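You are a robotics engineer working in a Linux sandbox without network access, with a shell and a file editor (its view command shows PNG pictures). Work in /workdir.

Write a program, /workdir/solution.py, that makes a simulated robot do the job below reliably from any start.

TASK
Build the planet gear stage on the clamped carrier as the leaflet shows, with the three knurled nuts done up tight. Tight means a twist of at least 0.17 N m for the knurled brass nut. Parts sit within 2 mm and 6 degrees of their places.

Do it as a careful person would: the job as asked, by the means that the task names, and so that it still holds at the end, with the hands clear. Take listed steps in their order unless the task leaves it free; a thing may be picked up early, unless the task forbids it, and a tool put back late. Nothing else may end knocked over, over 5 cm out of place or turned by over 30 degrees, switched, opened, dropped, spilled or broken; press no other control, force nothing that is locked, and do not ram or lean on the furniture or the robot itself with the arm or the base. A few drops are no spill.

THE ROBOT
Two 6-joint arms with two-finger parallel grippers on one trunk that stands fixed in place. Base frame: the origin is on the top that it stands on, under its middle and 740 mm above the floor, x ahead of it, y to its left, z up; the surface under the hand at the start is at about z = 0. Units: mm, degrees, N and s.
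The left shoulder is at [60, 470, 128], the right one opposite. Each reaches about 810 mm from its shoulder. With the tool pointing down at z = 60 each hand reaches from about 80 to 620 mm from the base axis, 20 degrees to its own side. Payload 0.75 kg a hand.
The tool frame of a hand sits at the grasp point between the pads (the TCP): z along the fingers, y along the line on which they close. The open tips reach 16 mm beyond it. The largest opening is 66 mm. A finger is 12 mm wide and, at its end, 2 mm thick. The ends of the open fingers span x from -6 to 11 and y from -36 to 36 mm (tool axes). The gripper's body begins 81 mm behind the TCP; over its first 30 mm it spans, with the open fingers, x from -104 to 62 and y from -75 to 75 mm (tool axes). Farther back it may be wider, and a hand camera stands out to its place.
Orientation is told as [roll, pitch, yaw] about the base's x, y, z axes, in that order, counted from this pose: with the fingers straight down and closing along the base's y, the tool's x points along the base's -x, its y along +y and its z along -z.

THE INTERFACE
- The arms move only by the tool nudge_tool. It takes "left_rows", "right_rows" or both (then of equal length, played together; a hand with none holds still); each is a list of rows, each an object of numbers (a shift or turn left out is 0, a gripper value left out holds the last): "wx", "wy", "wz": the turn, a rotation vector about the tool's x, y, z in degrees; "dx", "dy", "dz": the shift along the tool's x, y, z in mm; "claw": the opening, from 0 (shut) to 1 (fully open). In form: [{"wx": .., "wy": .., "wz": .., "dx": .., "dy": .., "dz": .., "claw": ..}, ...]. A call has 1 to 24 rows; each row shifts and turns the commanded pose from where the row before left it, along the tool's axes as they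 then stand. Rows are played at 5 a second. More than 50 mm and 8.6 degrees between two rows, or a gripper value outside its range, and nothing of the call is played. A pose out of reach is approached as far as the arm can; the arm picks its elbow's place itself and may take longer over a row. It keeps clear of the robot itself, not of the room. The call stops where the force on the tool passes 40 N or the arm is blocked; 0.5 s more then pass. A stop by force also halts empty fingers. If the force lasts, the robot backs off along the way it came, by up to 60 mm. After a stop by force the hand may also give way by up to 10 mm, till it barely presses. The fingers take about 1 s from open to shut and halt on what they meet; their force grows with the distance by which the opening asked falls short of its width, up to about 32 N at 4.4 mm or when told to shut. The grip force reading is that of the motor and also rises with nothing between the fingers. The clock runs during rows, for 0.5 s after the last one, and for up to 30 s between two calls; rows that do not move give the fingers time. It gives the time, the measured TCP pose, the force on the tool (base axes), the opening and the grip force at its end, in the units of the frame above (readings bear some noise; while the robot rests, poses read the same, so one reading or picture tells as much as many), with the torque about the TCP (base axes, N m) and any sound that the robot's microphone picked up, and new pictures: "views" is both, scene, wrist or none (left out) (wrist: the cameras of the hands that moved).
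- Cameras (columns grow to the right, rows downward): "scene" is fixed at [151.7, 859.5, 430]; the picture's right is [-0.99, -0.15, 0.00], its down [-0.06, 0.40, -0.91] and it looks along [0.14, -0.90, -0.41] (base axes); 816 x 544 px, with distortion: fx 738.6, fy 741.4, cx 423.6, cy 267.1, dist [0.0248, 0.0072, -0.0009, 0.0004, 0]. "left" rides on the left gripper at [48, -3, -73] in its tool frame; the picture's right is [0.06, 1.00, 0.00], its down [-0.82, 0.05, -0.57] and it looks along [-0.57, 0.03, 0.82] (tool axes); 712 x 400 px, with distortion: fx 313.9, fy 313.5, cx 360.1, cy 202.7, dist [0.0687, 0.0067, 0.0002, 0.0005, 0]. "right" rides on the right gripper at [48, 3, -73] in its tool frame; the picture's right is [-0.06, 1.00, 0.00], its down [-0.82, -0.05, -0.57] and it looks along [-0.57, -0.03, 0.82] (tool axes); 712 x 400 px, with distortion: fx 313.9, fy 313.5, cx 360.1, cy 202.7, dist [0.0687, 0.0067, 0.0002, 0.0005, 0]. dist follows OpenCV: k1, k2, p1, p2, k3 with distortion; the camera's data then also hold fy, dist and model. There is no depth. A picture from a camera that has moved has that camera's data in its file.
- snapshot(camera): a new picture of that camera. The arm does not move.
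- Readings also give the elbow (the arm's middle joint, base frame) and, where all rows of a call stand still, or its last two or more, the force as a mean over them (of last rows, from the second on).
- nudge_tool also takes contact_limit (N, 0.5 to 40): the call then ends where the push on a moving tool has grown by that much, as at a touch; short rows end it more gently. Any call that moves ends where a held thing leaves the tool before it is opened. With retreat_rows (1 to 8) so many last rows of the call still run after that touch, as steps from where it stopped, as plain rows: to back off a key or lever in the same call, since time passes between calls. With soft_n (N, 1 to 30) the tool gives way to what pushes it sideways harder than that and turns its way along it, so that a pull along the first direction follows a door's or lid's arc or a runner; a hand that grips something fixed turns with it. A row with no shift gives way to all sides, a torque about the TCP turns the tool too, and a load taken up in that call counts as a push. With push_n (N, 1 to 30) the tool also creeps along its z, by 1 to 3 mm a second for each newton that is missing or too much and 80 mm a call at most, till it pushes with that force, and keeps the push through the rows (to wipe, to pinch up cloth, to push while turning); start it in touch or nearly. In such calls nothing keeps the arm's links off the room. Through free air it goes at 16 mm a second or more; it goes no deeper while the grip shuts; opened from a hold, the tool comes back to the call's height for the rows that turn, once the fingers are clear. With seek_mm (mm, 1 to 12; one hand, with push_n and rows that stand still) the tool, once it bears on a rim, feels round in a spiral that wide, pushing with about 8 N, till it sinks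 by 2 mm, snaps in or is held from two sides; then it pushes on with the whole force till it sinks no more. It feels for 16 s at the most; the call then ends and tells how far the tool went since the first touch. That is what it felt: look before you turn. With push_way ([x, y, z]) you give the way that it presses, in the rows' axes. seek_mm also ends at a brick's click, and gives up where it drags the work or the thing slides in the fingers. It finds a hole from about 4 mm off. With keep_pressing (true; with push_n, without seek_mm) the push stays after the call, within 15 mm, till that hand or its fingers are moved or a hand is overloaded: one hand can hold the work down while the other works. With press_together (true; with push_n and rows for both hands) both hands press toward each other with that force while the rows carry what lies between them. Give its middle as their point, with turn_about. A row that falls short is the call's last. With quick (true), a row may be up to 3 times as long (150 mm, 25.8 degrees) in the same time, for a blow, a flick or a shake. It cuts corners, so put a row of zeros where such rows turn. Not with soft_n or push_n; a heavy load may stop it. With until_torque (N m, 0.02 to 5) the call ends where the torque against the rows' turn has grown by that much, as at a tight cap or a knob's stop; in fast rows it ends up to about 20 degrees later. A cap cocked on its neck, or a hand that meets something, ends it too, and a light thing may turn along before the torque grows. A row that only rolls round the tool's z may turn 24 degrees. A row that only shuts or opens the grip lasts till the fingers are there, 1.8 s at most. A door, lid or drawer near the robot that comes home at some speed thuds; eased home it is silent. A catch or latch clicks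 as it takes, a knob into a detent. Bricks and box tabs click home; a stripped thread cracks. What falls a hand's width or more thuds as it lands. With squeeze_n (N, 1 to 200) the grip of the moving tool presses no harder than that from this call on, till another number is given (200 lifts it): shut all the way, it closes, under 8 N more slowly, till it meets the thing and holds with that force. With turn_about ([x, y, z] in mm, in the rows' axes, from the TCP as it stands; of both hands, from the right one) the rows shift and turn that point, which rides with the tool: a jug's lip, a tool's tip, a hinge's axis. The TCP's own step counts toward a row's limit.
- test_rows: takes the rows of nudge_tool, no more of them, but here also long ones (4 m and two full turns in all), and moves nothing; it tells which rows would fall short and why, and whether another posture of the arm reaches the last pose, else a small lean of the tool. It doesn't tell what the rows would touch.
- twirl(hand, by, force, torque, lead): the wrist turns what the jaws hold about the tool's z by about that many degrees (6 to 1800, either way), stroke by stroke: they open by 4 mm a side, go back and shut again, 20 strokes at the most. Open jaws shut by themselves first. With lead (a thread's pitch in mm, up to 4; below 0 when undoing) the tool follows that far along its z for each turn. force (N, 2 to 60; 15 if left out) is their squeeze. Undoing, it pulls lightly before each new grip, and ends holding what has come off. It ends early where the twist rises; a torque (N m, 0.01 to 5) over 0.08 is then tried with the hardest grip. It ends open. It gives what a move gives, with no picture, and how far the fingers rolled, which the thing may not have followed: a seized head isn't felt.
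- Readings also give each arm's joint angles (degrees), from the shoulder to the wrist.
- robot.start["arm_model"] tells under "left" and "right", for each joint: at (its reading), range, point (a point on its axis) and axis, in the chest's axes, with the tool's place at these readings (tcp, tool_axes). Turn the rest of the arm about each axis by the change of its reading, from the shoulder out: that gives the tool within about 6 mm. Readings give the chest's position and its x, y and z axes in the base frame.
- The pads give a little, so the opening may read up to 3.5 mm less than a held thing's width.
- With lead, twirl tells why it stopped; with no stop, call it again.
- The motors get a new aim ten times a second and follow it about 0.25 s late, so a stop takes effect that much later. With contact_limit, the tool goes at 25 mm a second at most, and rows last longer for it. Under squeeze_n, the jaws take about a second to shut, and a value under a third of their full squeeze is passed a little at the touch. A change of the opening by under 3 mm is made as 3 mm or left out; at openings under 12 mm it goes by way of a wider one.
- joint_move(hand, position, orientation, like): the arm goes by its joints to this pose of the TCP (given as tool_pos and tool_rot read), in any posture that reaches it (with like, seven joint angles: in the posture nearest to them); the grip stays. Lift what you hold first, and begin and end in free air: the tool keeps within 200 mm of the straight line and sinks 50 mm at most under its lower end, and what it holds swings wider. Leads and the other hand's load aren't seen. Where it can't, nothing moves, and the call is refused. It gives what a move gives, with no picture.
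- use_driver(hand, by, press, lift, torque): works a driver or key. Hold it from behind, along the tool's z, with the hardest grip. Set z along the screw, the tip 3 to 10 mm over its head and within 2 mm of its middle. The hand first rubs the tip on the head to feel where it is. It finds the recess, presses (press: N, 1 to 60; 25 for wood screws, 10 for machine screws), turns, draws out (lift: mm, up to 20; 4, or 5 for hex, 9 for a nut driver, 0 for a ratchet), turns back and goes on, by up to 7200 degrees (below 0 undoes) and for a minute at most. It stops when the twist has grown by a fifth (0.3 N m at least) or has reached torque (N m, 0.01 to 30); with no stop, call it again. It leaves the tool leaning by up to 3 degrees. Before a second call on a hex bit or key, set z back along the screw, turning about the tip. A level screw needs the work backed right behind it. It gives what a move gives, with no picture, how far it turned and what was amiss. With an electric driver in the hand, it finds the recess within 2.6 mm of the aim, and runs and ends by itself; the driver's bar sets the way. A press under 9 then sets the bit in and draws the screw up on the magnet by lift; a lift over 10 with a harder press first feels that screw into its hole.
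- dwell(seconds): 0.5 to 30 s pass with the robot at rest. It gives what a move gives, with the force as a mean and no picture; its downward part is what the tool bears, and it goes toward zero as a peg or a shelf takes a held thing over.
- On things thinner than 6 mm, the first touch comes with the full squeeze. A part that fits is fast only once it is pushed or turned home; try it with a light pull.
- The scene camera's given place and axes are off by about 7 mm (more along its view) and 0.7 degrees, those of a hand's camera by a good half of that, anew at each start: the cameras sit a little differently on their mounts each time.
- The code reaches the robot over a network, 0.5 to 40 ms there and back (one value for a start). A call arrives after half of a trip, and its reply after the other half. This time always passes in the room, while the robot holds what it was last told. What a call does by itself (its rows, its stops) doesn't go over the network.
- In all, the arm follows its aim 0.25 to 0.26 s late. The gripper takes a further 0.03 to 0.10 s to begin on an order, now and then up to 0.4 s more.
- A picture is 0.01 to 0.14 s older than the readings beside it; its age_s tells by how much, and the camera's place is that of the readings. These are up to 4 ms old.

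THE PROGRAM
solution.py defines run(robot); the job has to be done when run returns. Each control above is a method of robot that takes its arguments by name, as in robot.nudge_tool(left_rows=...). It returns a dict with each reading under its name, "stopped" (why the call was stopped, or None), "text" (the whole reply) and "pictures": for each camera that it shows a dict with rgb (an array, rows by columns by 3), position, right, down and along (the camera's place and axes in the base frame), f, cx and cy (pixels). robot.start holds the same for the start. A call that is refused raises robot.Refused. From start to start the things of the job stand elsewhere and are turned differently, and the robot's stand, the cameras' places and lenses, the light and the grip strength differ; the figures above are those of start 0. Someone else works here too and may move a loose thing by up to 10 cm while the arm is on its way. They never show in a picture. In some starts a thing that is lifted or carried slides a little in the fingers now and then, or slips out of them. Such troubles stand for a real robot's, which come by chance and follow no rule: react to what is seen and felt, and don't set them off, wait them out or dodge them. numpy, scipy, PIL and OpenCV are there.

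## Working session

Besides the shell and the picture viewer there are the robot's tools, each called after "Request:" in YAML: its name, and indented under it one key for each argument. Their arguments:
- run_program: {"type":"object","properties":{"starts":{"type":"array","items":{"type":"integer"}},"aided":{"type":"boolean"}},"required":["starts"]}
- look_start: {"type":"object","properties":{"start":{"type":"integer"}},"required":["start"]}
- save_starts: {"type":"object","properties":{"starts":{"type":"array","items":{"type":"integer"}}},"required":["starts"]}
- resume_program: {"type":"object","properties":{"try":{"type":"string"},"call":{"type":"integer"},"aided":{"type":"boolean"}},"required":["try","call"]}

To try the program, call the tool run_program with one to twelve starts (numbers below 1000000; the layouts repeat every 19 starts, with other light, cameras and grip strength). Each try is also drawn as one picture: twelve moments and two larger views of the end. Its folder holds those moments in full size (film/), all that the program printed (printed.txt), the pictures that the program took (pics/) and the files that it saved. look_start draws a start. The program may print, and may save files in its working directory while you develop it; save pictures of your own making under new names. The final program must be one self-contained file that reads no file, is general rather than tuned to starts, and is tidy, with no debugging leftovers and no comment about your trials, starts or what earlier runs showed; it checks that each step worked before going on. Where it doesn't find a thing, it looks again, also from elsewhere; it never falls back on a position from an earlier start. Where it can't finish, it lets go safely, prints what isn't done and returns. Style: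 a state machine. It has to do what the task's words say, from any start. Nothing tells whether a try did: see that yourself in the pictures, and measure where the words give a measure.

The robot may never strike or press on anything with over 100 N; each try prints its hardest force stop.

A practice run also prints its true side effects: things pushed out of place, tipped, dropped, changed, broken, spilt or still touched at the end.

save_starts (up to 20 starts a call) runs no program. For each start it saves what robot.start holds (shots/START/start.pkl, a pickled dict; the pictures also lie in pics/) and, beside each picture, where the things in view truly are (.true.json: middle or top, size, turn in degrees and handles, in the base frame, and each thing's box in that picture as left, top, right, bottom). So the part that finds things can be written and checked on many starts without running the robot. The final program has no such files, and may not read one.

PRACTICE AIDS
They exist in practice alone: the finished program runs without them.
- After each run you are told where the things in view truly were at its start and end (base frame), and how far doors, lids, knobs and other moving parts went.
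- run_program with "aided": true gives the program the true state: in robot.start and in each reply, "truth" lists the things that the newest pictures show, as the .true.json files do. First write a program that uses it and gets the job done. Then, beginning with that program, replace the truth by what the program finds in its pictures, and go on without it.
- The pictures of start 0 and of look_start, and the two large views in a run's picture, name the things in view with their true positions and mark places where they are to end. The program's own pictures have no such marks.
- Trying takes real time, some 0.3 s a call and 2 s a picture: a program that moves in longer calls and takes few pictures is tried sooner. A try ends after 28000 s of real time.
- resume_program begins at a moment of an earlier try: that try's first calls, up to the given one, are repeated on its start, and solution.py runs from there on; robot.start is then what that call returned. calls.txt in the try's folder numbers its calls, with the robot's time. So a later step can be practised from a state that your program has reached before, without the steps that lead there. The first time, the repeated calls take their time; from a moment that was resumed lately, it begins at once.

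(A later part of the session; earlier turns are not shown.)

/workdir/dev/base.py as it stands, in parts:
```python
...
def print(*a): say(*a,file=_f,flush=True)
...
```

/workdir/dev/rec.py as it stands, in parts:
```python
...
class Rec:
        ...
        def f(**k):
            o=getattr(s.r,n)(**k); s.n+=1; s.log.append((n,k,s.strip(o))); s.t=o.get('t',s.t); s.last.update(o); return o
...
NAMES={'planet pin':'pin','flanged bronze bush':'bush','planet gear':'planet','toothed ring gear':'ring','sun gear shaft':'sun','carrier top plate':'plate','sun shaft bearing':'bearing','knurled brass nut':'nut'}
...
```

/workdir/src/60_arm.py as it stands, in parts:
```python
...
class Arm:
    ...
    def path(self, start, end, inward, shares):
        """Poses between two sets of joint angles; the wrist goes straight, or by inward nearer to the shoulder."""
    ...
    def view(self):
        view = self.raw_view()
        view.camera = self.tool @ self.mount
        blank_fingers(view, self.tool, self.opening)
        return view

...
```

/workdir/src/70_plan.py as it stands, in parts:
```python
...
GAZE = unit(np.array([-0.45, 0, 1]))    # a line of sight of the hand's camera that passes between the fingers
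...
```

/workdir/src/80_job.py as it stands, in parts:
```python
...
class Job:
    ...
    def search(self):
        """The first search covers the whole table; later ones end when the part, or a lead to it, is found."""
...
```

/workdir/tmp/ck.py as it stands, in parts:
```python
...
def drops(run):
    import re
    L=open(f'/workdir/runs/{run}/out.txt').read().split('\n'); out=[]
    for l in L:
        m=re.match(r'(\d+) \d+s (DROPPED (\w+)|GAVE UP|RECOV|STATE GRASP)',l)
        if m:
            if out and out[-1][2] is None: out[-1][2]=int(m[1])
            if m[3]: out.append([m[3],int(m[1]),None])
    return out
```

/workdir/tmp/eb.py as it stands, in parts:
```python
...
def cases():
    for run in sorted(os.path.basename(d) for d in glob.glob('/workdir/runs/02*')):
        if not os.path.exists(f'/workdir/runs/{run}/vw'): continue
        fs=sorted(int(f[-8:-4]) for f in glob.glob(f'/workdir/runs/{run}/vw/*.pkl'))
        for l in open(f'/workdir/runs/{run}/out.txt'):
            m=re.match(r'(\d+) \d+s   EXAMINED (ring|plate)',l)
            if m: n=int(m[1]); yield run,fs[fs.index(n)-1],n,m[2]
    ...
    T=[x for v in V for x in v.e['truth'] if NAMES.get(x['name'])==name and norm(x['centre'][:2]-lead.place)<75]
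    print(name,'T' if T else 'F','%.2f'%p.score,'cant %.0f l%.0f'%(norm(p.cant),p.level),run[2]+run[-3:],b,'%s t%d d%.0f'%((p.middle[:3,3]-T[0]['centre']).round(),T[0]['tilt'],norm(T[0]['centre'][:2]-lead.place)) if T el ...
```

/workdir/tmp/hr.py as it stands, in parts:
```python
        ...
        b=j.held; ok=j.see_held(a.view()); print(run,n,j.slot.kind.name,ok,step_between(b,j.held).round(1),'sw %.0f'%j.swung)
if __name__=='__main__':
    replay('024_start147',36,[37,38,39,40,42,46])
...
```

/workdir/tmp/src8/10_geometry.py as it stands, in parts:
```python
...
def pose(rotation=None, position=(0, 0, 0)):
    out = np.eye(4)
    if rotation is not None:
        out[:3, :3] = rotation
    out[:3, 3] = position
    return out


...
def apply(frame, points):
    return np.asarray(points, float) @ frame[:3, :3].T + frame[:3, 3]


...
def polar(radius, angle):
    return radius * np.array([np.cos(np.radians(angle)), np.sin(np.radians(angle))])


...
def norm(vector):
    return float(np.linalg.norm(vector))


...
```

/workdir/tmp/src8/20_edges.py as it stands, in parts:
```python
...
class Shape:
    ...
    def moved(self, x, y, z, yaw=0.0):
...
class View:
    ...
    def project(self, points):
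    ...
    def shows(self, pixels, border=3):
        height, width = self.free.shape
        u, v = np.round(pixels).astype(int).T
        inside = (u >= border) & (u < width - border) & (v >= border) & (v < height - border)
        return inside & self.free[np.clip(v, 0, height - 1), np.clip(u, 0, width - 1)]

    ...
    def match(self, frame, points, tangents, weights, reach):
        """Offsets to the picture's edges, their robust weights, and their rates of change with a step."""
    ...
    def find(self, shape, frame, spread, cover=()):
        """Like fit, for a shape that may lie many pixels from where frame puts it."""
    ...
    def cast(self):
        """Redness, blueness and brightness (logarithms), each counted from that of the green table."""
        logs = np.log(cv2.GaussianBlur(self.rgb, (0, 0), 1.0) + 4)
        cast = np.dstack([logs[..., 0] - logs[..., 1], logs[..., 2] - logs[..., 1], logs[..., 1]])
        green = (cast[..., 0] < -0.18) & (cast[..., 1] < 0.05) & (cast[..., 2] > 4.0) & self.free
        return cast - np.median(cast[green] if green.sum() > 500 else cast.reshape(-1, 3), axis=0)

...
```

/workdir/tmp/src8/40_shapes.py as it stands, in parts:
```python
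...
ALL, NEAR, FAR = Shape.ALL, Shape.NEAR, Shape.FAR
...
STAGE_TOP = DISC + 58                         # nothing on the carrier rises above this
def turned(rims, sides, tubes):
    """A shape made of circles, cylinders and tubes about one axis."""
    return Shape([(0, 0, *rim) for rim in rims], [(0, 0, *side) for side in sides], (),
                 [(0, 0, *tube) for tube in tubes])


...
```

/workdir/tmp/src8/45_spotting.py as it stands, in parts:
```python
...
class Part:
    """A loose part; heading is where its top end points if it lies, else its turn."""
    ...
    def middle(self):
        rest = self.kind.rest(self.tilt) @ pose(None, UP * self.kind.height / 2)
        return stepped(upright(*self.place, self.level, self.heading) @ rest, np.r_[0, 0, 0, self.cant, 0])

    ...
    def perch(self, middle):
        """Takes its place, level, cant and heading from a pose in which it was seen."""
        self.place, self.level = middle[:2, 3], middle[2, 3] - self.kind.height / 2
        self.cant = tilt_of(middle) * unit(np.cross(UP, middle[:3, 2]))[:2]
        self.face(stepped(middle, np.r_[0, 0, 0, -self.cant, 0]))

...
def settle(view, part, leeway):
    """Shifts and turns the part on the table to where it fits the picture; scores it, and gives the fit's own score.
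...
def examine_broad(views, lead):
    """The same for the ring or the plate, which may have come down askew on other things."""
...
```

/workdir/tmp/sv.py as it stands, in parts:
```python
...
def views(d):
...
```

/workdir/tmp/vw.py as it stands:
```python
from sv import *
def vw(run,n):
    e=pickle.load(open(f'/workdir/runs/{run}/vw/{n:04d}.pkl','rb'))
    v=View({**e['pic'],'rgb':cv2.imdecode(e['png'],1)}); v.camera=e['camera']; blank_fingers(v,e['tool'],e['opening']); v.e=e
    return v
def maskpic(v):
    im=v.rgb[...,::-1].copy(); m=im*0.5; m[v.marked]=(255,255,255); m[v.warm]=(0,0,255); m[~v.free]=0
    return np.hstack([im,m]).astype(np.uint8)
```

```bash
cd /workdir/tmp; cat ck.py | head -30; cat > eb2.py <<'E'
from ck import *
import re,time
def cases():
    for run in sorted(os.path.basename(d) for d in glob.glob('/workdir/runs/0[234]*')):
        if not os.path.exists(f'/workdir/runs/{run}/vw'): continue
        fs=sorted(int(f[-8:-4]) for f in glob.glob(f'/workdir/runs/{run}/vw/*.pkl'))
        for l in open(f'/workdir/runs/{run}/out.txt'):
            m=re.match(r'(\d+) \d+s   EXAMINED (ring)',l)
            if m and not('042' in run and int(m[1])>332 or int(m[1]) in(294,298,304,309,314,323) and '042' in run): n=int(m[1]); yield run,fs[fs.index(n)-1],n,m[2]
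def leadof(V,k):
    v=V[0]; d=v.e['tool'][:3,:3]@GAZE; p=v.eye+200*d; return Part(k,0,p[:2])
FACE=turned([(52.35,18,ALL,1),(52.3,0,NEAR,1),(44.3,18,ALL,1.5)],[(52.35,1,17,1)],[(45,51.5,0,17.2)])
def evenness(view,middle):
    px=view.project(apply(middle,[[*polar(r,a),9] for r in(46,50.5) for a in range(0,360,6)]))
    u,v=np.round(px[view.shows(px)]).astype(int).T
    if len(u)<30: return 0.
    c=view.cast[v,u]; return np.mean((abs(c-np.median(c,0))<(.07,.07,.3)).all(1))
def ex2(views,lead,even):
    shape, part = FACE.moved(0, 0, -lead.kind.height / 2), replace(lead)
    cants = [(0, 0)] + [polar(by, way) for by in (15, 30) for way in range(0, 360, 60)]
    def merit(view,fit): return fit.score*(evenness(view,fit.pose) if even else 1)
    starts = [views[0].search(shape, replace(lead, level=level, cant=cant).middle, 60) for level in (5, 30, 55) for cant in cants]
    fits = sorted((views[0].fit(shape, start, [20, 20, 20, 12, 12, 1], reaches=(9, 6, 4, 3, 2)) for start in starts), key=lambda f:merit(views[0],f))
    pairs = [(fit, views[1].find(shape, fit.pose, np.diag(np.square([2.5, 2.5, 2.5, 4, 4, 1])))) for fit in fits[-10:]]
    above, beside = max(pairs, key=lambda pair: merit(views[0],pair[0]) * merit(views[1],pair[1]))
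    part.perch(beside.pose)
    if norm(part.cant) < 4 and part.level < 6:
        part.level, part.cant = 0.0, (0, 0)
    fit = np.prod([settle(view, part, 3) for view in views[::-1]]) ** 0.5
    lowest = apply(part.frame, part.kind.hoops)[..., 2].min()
    plausible = norm(above.pose[:3, 3] - beside.pose[:3, 3]) < 9 and norm(part.cant) < 45 and -6 < lowest < STAGE_TOP
    return replace(part, score=fit * plausible),'e%.2f/%.2f f%.2f/%.2f'%(evenness(views[0],above.pose),evenness(views[1],beside.pose),above.score,beside.score)
if __name__=='__main__':
  for i,(run,a,b,name) in enumerate(cases()):
    if i%2!=int(sys.argv[1]): continue
    V=[vw(run,a),vw(run,b)]; lead=leadof(V,K[name]); t0=time.time()
    T=[x for v in V for x in v.e['truth'] or [] if NAMES.get(x['name'])==name and norm(x['centre'][:2]-lead.place)<110]
    o=[]
    for p,x in ((examine_broad(V,lead),''),ex2(V,lead,0),ex2(V,lead,1)):
        o.append('%.2f c%.0f %s %s'%(p.score,norm(p.cant),'err%.0f'%norm(p.middle[:3,3]-T[0]['centre']) if T else '',x))
    print(run[:3]+run[-3:],b,'t%d d%.0f'%(T[0]['tilt'],norm(T[0]['centre'][:2]-lead.place)) if T else 'F',' | '.join(o),'%.0fs'%(time.time()-t0),flush=True)
E
(timeout 200 python eb2.py 0 > o0.txt 2>&1 & timeout 200 python eb2.py 1 > o1.txt 2>&1; wait); cat o0.txt o1.txt | sort; cat p9c.txt | cut -c1-420
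```

```text
from vw import *
import os
_src=open('/workdir/dev/rec.py').read(); exec(_src[_src.index('class _P(pickle'):].replace("return globals()[p[1]] if p[0]=='c' else Rec.now if p[0]=='r'","return globals()[p[1]] if p[0]=='c' else None if p[0]=='r'"),globals())
def ck(run,n):
    ns=sorted(int(f.split('_')[-1][:-4]) for f in glob.glob(f'/workdir/runs/{run}/ck_*.pkl')); m=max(x for x in ns if x<=n)
    return undump(f'/workdir/runs/{run}/ck_{m}.pkl')
def drops(run):
    import re
    L=open(f'/workdir/runs/{run}/out.txt').read().split('\n'); out=[]
    for l in L:
        m=re.match(r'(\d+) \d+s (DROPPED (\w+)|GAVE UP|RECOV|STATE GRASP)',l)
        if m:
            if out and out[-1][2] is None: out[-1][2]=int(m[1])
            if m[3]: out.append([m[3],int(m[1]),None])
    return out
024145 198 t14 d47 0.64 c16 err4  | 0.64 c16 err4 e0.99/0.97 f0.64/0.61 | 0.64 c16 err4 e0.99/0.97 f0.64/0.61 17s
024145 202 t14 d40 0.65 c14 err3  | 0.44 c13 err4 e0.80/0.26 f0.42/0.23 | 0.00 c14 err3 e0.55/0.59 f0.31/0.29 21s
024145 207 t14 d56 0.65 c14 err3  | 0.65 c14 err3 e0.87/0.85 f0.59/0.54 | 0.65 c14 err3 e0.87/0.85 f0.59/0.54 20s
024145 211 F 0.00 c36   | 0.00 c4  e0.79/0.71 f0.19/0.21 | 0.00 c4  e0.79/0.71 f0.19/0.21 20s
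024145 216 t14 d41 0.67 c13 err3  | 0.67 c13 err3 e0.65/0.60 f0.61/0.58 | 0.67 c13 err3 e0.65/0.60 f0.61/0.58 21s
024145 224 t14 d76 0.00 c16 err9  | 0.22 c8 err96 e0.06/0.17 f0.30/0.18 | 0.00 c17 err11 e0.55/0.33 f0.18/0.34 18s
024145 226 F 0.00 c40   | 0.29 c11  e0.57/0.15 f0.22/0.29 | 0.20 c28  e0.38/0.52 f0.20/0.14 21s
024145 230 t14 d28 0.72 c14 err4  | 0.70 c13 err4 e0.67/0.28 f0.62/0.59 | 0.70 c13 err4 e0.67/0.28 f0.62/0.59 24s
024145 236 F 0.18 c15   | 0.00 c30  e0.53/0.13 f0.19/0.16 | 0.00 c30  e0.66/0.61 f0.13/0.07 22s
024145 239 F 0.21 c17   | 0.00 c7  e0.36/0.36 f0.18/0.12 | 0.26 c16  e0.69/0.98 f0.10/0.31 22s
024145 242 F 0.28 c34   | 0.17 c19  e0.10/0.19 f0.15/0.15 | 0.00 c28  e0.67/0.56 f0.12/0.10 20s
024145 244 F 0.00 c19   | 0.21 c31  e0.31/0.27 f0.19/0.14 | 0.00 c17  e0.63/0.58 f0.15/0.11 19s
024145 246 F 0.20 c1   | 0.19 c13  e0.27/0.63 f0.17/0.12 | 0.15 c12  e0.74/0.66 f0.12/0.09 22s
024145 249 F 0.21 c6   | 0.17 c9  e0.34/0.52 f0.10/0.13 | 0.16 c26  e0.69/0.68 f0.08/0.06 23s
024145 251 F 0.00 c15   | 0.00 c13  e0.62/0.07 f0.16/0.12 | 0.18 c19  e0.57/0.55 f0.13/0.12 22s
024145 253 F 0.22 c1   | 0.25 c20  e0.63/0.84 f0.18/0.16 | 0.25 c20  e0.63/0.84 f0.18/0.16 20s
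024145 260 F 0.19 c13   | 0.00 c14  e0.45/0.57 f0.16/0.10 | 0.00 c14  e0.45/0.57 f0.16/0.10 13s
024145 267 F 0.16 c36   | 0.00 c32  e0.05/0.07 f0.16/0.15 | 0.00 c35  e0.41/0.60 f0.14/0.08 14s
024145 270 F 0.00 c15   | 0.00 c31  e0.20/0.06 f0.20/0.23 | 0.22 c3  e0.13/0.69 f0.45/0.09 12s
024145 275 F 0.27 c37   | 0.00 c29  e0.73/0.76 f0.19/0.19 | 0.22 c8  e0.83/0.92 f0.13/0.20 12s
0 [338. -28.] detours 0 pinR4 p75 c57/52 | pinL8 p89 c58/53 | pinL16 p126 c56/51 | busR0 p104 c53/48 | busR0 p61 c54/49 | busL12 p143 c54/49 | plaR0 p80 c54/49 | plaL0 p112 c52/47 | plaL16 p72 c57/53 | rinR0 p139 c58/53 | sunR0 p112 c55/49 | plaL16 p61 c64/61 | beaR0 p118 c59/57 | nutR8 p107 c58/54 [r7 328 e62] | nutR0 p138 c65/62 [r0 328 e69] | nutR0 p124 c65/61 [r0 328 e68]
1 [140. -27.] detours 1 pinL8 p99 c57/52 | pinL16 p102 c76/72 | pinL32 p111 -> | pinR8 p73 c90/87 | busL8 p97 c59/55 | busL16 p114 c77/74 | busR12 p60 c99/95 | plaR4 p58 c88/85 | plaL16 p138 c78/74 | plaL20 p145 c55/51 | rinR16 p155 c88/85 | sunR16 p130 c79/75 | plaR8 p142 c84/81 | beaR8 p142 c82/80 | nutR4 p119 c73/71 [r8 328 e72] | nutR16 p137 c84/81 [r16 64 e87] | nutR4 p117 c88/86 [r4 328 e96]
2 [232. -24.] detours 3 pinL4 p111 c58/53 | pinL0 p103 c68/63 | pinR4 p85 c82/78 | busL0 p140 c55/50 | busL28 p93 -> | busL0 p113 c70/66 | busL60 p137 -> | busL4 p139 c56/51 | plaL0 p85 c55/51 | plaR0 p76 c72/68 | plaL36 p129 -> | plaL4 p140 c57/52 | rinR0 p145 c78/75 | sunR0 p140 c73/69 | plaR4 p97 c71/68 | beaR4 p76 c74/72 | nutR0 p101 c66/63 [r0 328 e69] | nutR0 p122 c80/77 [r0 328 e82] | nutR0 p112 c82/79 [r0 328
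3 [ 337. -126.] detours 4 pinR12 p61 c93/90 | pinL4 p76 -> | pinR0 p91 c83/79 | pinL4 p95 -> | pinR0 p91 c93/90 | busR16 p58 c74/71 | busL24 p121 -> | busR0 p92 c85/81 | busR40 p59 -> | busR0 p133 c95/92 | plaR0 p70 c83/80 | plaR0 p67 c85/82 | plaR16 p62 c88/85 | rinR0 p139 c85/81 | sunR0 p82 c84/80 | plaR0 p148 c87/84 | beaR0 p118 c87/85 | nutR0 p103 c79/76 [r0 328 e81] | nutR0 p128 c92/90 [r0 328 e95] | nutR0 p130 
4 [341. -24.] detours 0 pinL16 p64 c57/52 | pinL4 p149 c57/52 | pinL16 p71 c57/53 | busL16 p124 c59/54 | busL0 p117 c52/47 | busL16 p105 c59/54 | plaL16 p110 c58/53 | plaL0 p141 c53/48 | plaL12 p61 c54/49 | rinR0 p108 c58/53 | sunR0 p81 c53/47 | plaR0 p153 c57/53 | beaR12 p69 c57/55 | nutR8 p128 c56/53 [r7 328 e61] | nutR0 p138 c64/61 [r0 328 e67] | nutR20 p58 c60/57 [r0 328 e66]
5 [285.  27.] detours 0 pinL0 p129 c62/58 | pinL0 p140 c77/73 | pinL0 p85 c61/56 | busR8 p100 c57/53 | busL12 p131 c73/69 | busR12 p60 c57/53 | plaL0 p119 c65/61 | plaL0 p65 c79/76 | plaL0 p143 c64/60 | rinR0 p101 c69/65 | sunR8 p105 c57/52 | plaR4 p136 c55/51 | beaR4 p151 c56/54 | nutR12 p137 c54/51 [l0 328 e77] | nutR4 p115 c57/53 [r0 328 e58] | nutR16 p148 c57/54 [r0 328 e60]
6 [339. -23.] detours 0 pinL16 p115 c58/53 | pinR16 p61 c71/67 | pinL16 p82 c58/53 | busR8 p74 c63/59 | busL0 p110 c52/47 | busL16 p125 c59/55 | plaL12 p93 c53/48 | plaL0 p65 c53/48 | plaL12 p137 c56/51 | rinR0 p115 c56/51 | sunR0 p98 c53/47 | plaR0 p113 c56/53 | beaR0 p73 c57/55 | nutR8 p110 c56/53 [r8 328 e61] | nutR0 p66 c64/60 [r0 328 e67] | nutR0 p63 c63/60 [r0 328 e66]
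7 [337.  74.] detours 2 pinL0 p121 c67/62 | pinL8 p59 c76/72 | pinR40 p60 -> | pinL0 p90 c68/64 | busL0 p139 c69/65 | busL0 p136 c83/80 | busL4 p74 c65/61 | plaL0 p118 c69/65 | plaL0 p122 c84/80 | plaL12 p82 c60/55 | rinR16 p134 c55/50 | sunR24 p118 c56/50 | plaR20 p131 c52/49 | beaR20 p84 c55/52 | nutR4 p140 -> | nutL0 p72 c78/75 [l0 328 e81] | nutR20 p64 c58/54 [l0 328 e82] | nutR16 p124 c52/48 [l0 328 e66]
8 [386.  18.] detours 1 pinL12 p98 c54/49 | pinL0 p115 c55/50 | pinL12 p134 c57/52 | busL12 p111 c56/51 | busL0 p151 c57/53 | busL8 p147 c55/50 | plaL12 p77 c56/52 | plaL0 p115 c58/53 | plaL8 p60 c55/51 | rinR4 p134 c53/49 | sunR16 p100 c51/45 | plaR16 p109 c56/52 | beaR16 p60 c56/54 | nutR0 p91 -> | nutL4 p72 c54/50 [l4 328 e58] | nutR12 p139 c55/52 [l4 328 e62] | nutR12 p120 c54/50 [r11 90 e57]
9 [341. -23.] detours 0 pinR4 p73 c55/49 | pinL4 p68 c55/50 | pinL16 p139 c58/53 | busL12 p133 c53/48 | busR8 p69 c65/61 | busL12 p60 c55/51 | plaL12 p132 c53/49 | plaL0 p137 c53/48 | plaL12 p73 c56/51 | rinR0 p123 c58/53 | sunR0 p136 c53/47 | plaR0 p99 c56/53 | beaR0 p90 c57/55 | nutR8 p112 c56/52 [r8 328 e61] | nutR0 p113 c64/61 [r0 328 e67] | nutR8 p129 c57/54 [r0 328 e66]
10 [337. -30.] detours 1 pinL16 p114 c56/51 | pinL8 p117 c58/53 | pinL16 p125 c55/50 | busL16 p77 c57/53 | busL0 p153 c51/45 | busR12 p60 c64/60 | plaL16 p110 c58/54 | plaL0 p123 c51/46 | plaL16 p82 c56/52 | rinR0 p130 c59/55 | sunR0 p94 c56/50 | plaR0 p118 c59/56 | beaR0 p114 c60/58 | nutR8 p111 c58/54 [r4 328 e57] | nutR0 p127 c66/63 [r0 328 e69] | nutR32 p90 -> | nutR0 p88 c66/62 [r0 328 e69]
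12 [287. -76.] detours 0 pinR12 p61 c90/87 | pinL12 p136 c58/53 | pinL20 p140 c52/47 | busR0 p76 c80/76 | busR12 p68 c69/66 | busL20 p114 c54/50 | plaL16 p107 c53/48 | plaL12 p140 c51/46 | plaL20 p140 c56/52 | rinR16 p147 c65/61 | sunR0 p136 c80/76 | plaR0 p96 c84/81 | beaR0 p107 c84/82 | nutR0 p107 c74/72 [r0 328 e77] | nutR0 p132 c88/85 [r0 328 e90] | nutR0 p148 c88/85 [r0 328 e90]
13 [330. -26.] detours 0 pinL16 p83 c58/53 | pinL4 p135 c56/51 | pinL16 p105 c58/53 | busR0 p108 c55/50 | busL0 p126 c54/49 | busR12 p57 c74/71 | plaL12 p133 c55/50 | plaL0 p139 c54/50 | plaL16 p62 c61/57 | rinR0 p108 c61/56 | sunR0 p131 c56/51 | plaR4 p148 c57/54 | beaR0 p91 c60/58 | nutR8 p129 c58/55 [r4 328 e58] | nutR4 p71 c62/59 [r0 328 e70] | nutR12 p137 c58/54 [r0 328 e69]
```

```bash
cd /workdir/tmp; sed -i "s#runs/0\[234\]\*#runs/042*#" eb2.py; (timeout 200 python eb2.py 0 > o0.txt 2>&1 & timeout 200 python eb2.py 1 > o1.txt 2>&1; wait); cat o0.txt o1.txt | sort
```

```text
042216 201 t26 d20 0.42 c1 err77  | 0.66 c26 err4 e0.94/0.69 f0.33/0.61 | 0.66 c26 err4 e0.94/0.69 f0.33/0.61 14s
042216 205 t26 d45 0.68 c27 err3  | 0.68 c27 err3 e0.71/0.65 f0.63/0.64 | 0.68 c27 err3 e0.71/0.65 f0.63/0.64 13s
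042216 209 t26 d55 0.70 c27 err5  | 0.00 c12 err30 e0.78/0.08 f0.42/0.22 | 0.00 c12 err29 e0.73/0.25 f0.36/0.23 11s
042216 268 t27 d45 0.41 c20 err38  | 0.00 c3 err22 e0.37/0.60 f0.53/0.15 | 0.00 c2 err22 e0.37/0.62 f0.53/0.14 12s
042216 282 F 0.15 c27   | 0.00 c32  e0.10/0.23 f0.18/0.30 | 0.00 c31  e0.57/0.31 f0.15/0.11 13s
042216 286 F 0.00 c35   | 0.00 c9  e0.24/0.53 f0.31/0.27 | 0.00 c9  e0.24/0.53 f0.31/0.27 10s
042216 289 F 0.22 c16   | 0.21 c38  e0.16/0.60 f0.13/0.15 | 0.23 c32  e0.73/0.64 f0.12/0.09 12s
042216 327 F 0.00 c18   | 0.00 c26  e0.04/0.23 f0.26/0.24 | 0.00 c32  e0.59/0.55 f0.14/0.12 12s
042216 329 t27 d80 0.36 c32 err45  | 0.37 c7 err46 e0.51/0.14 f0.42/0.17 | 0.25 c8 err46 e0.56/0.35 f0.25/0.13 10s
042216 332 t27 d102 0.00 c18 err57  | 0.00 c26 err62 e0.62/0.43 f0.22/0.14 | 0.00 c26 err62 e0.62/0.43 f0.22/0.14 14s
```

```bash
cd /workdir; ls; ls src dev old; wc -l src/*; cat mk.sh; diff -r src old/src_v8
```

```text
dev
mk.sh
old
pics
runs
shots
solution.py
src
start0
tmp
dev:
base.py
drops.py
drops2.py
e1.py
e2.py
e3.py
e4.py
e5.py
e6.py
e7.py
e8.py
grips.py
hooks.py
nuts.py
oldck.py
pushes.py
rec.py
resume.txt
stress.py
sunturn.py
tonut.py
toplate.py
tosun.py

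old:
solution_v8.py
src_v1
src_v2
src_v3
src_v4
src_v5
src_v6
src_v7
src_v7b
src_v8

src:
00_head.py
10_geometry.py
20_edges.py
30_fingers.py
40_shapes.py
45_spotting.py
50_kinematics.py
60_arm.py
65_table.py
70_plan.py
80_job.py
    12 src/00_head.py
    99 src/10_geometry.py
   301 src/20_edges.py
    61 src/30_fingers.py
   180 src/40_shapes.py
   255 src/45_spotting.py
   150 src/50_kinematics.py
   263 src/60_arm.py
   238 src/65_table.py
   230 src/70_plan.py
   739 src/80_job.py
  2528 total
#!/bin/sh
# usage: mk.sh devfile...  (dev build) 
cd /workdir && cat src/[0-9]*.py "$@" > solution.py && python -c "import ast;ast.parse(open('solution.py').read())"
diff -r src/60_arm.py old/src_v8/60_arm.py
16d15
<     BENT = 55.0         # the elbow's angle from which on the arm is not stretched
26d24
<         self.least_bend = 46.0      # with the elbow straighter than this, the joints' friction may read as a blow
68,71d65
<     @property
<     def stretched(self):
<         return self.angles[2] < self.BENT
< 
84c78
<     def within_reach(self, target, bend=Chain.LOW[2] + 3):
---
>     def within_reach(self, target):
88c82
<         target = targets[np.argmax(self.chain.solve(targets)[:, 2] - self.error[2] > bend)]
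---
>         target = targets[np.argmax(self.margins(targets)[:, 2] > 3)]
105,106d98
<         if 'force' in str(reply['stopped']) and self.stretched:
<             self.least_bend = max(self.least_bend, self.BENT + 3)
diff -r src/70_plan.py old/src_v8/70_plan.py
86,88c86,87
<         lifted = arm.chain.solve(shifted(tools, lift * UP)) - arm.error
<         margins = np.minimum(arm.margins(tools), arm.chain.margins(lifted))
<         cost = np.clip(1 - margins / self.EASE, 0, 1) @ self.WEIGHTS + ((arm.least_bend - lifted[..., 2]).clip(0) / 6) ** 2
---
>         margins = np.minimum(arm.margins(tools), arm.margins(shifted(tools, lift * UP)))
>         cost = np.clip(1 - margins / self.EASE, 0, 1) @ self.WEIGHTS
diff -r src/80_job.py old/src_v8/80_job.py
217,224d216
<     def withdraw(self):
<         """Lifts the hand clear of the work; a stretched arm sags as it sets off, so it is drawn in slowly."""
<         arm = self.arm
<         if self.too_low(arm.tool) > 10:
<             arm.rise(self.too_low(arm.tool), pace=12)
<         over = shifted(arm.tool, UP * max(self.too_low(arm.tool) + 30, 0))
<         arm.go(arm.within_reach(over, Arm.BENT), pace=8)
< 
466c458
<         self.withdraw()
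---
>         self.arm.rise(max(self.too_low(self.arm.tool), 10), pace=12)
705,706c697,698
<         again = self.setbacks % 2 and not arm.stretched
<         self.withdraw()
---
>         if self.too_low(arm.tool) > -15:
>             arm.rise(self.too_low(arm.tool) + 20, pace=12)
709c701
<             return State.CARRY if again and not self.move.rest or not self.plan_rest() else State.SET_DOWN
---
>             return State.CARRY if self.setbacks % 2 and not self.move.rest or not self.plan_rest() else State.SET_DOWN
```

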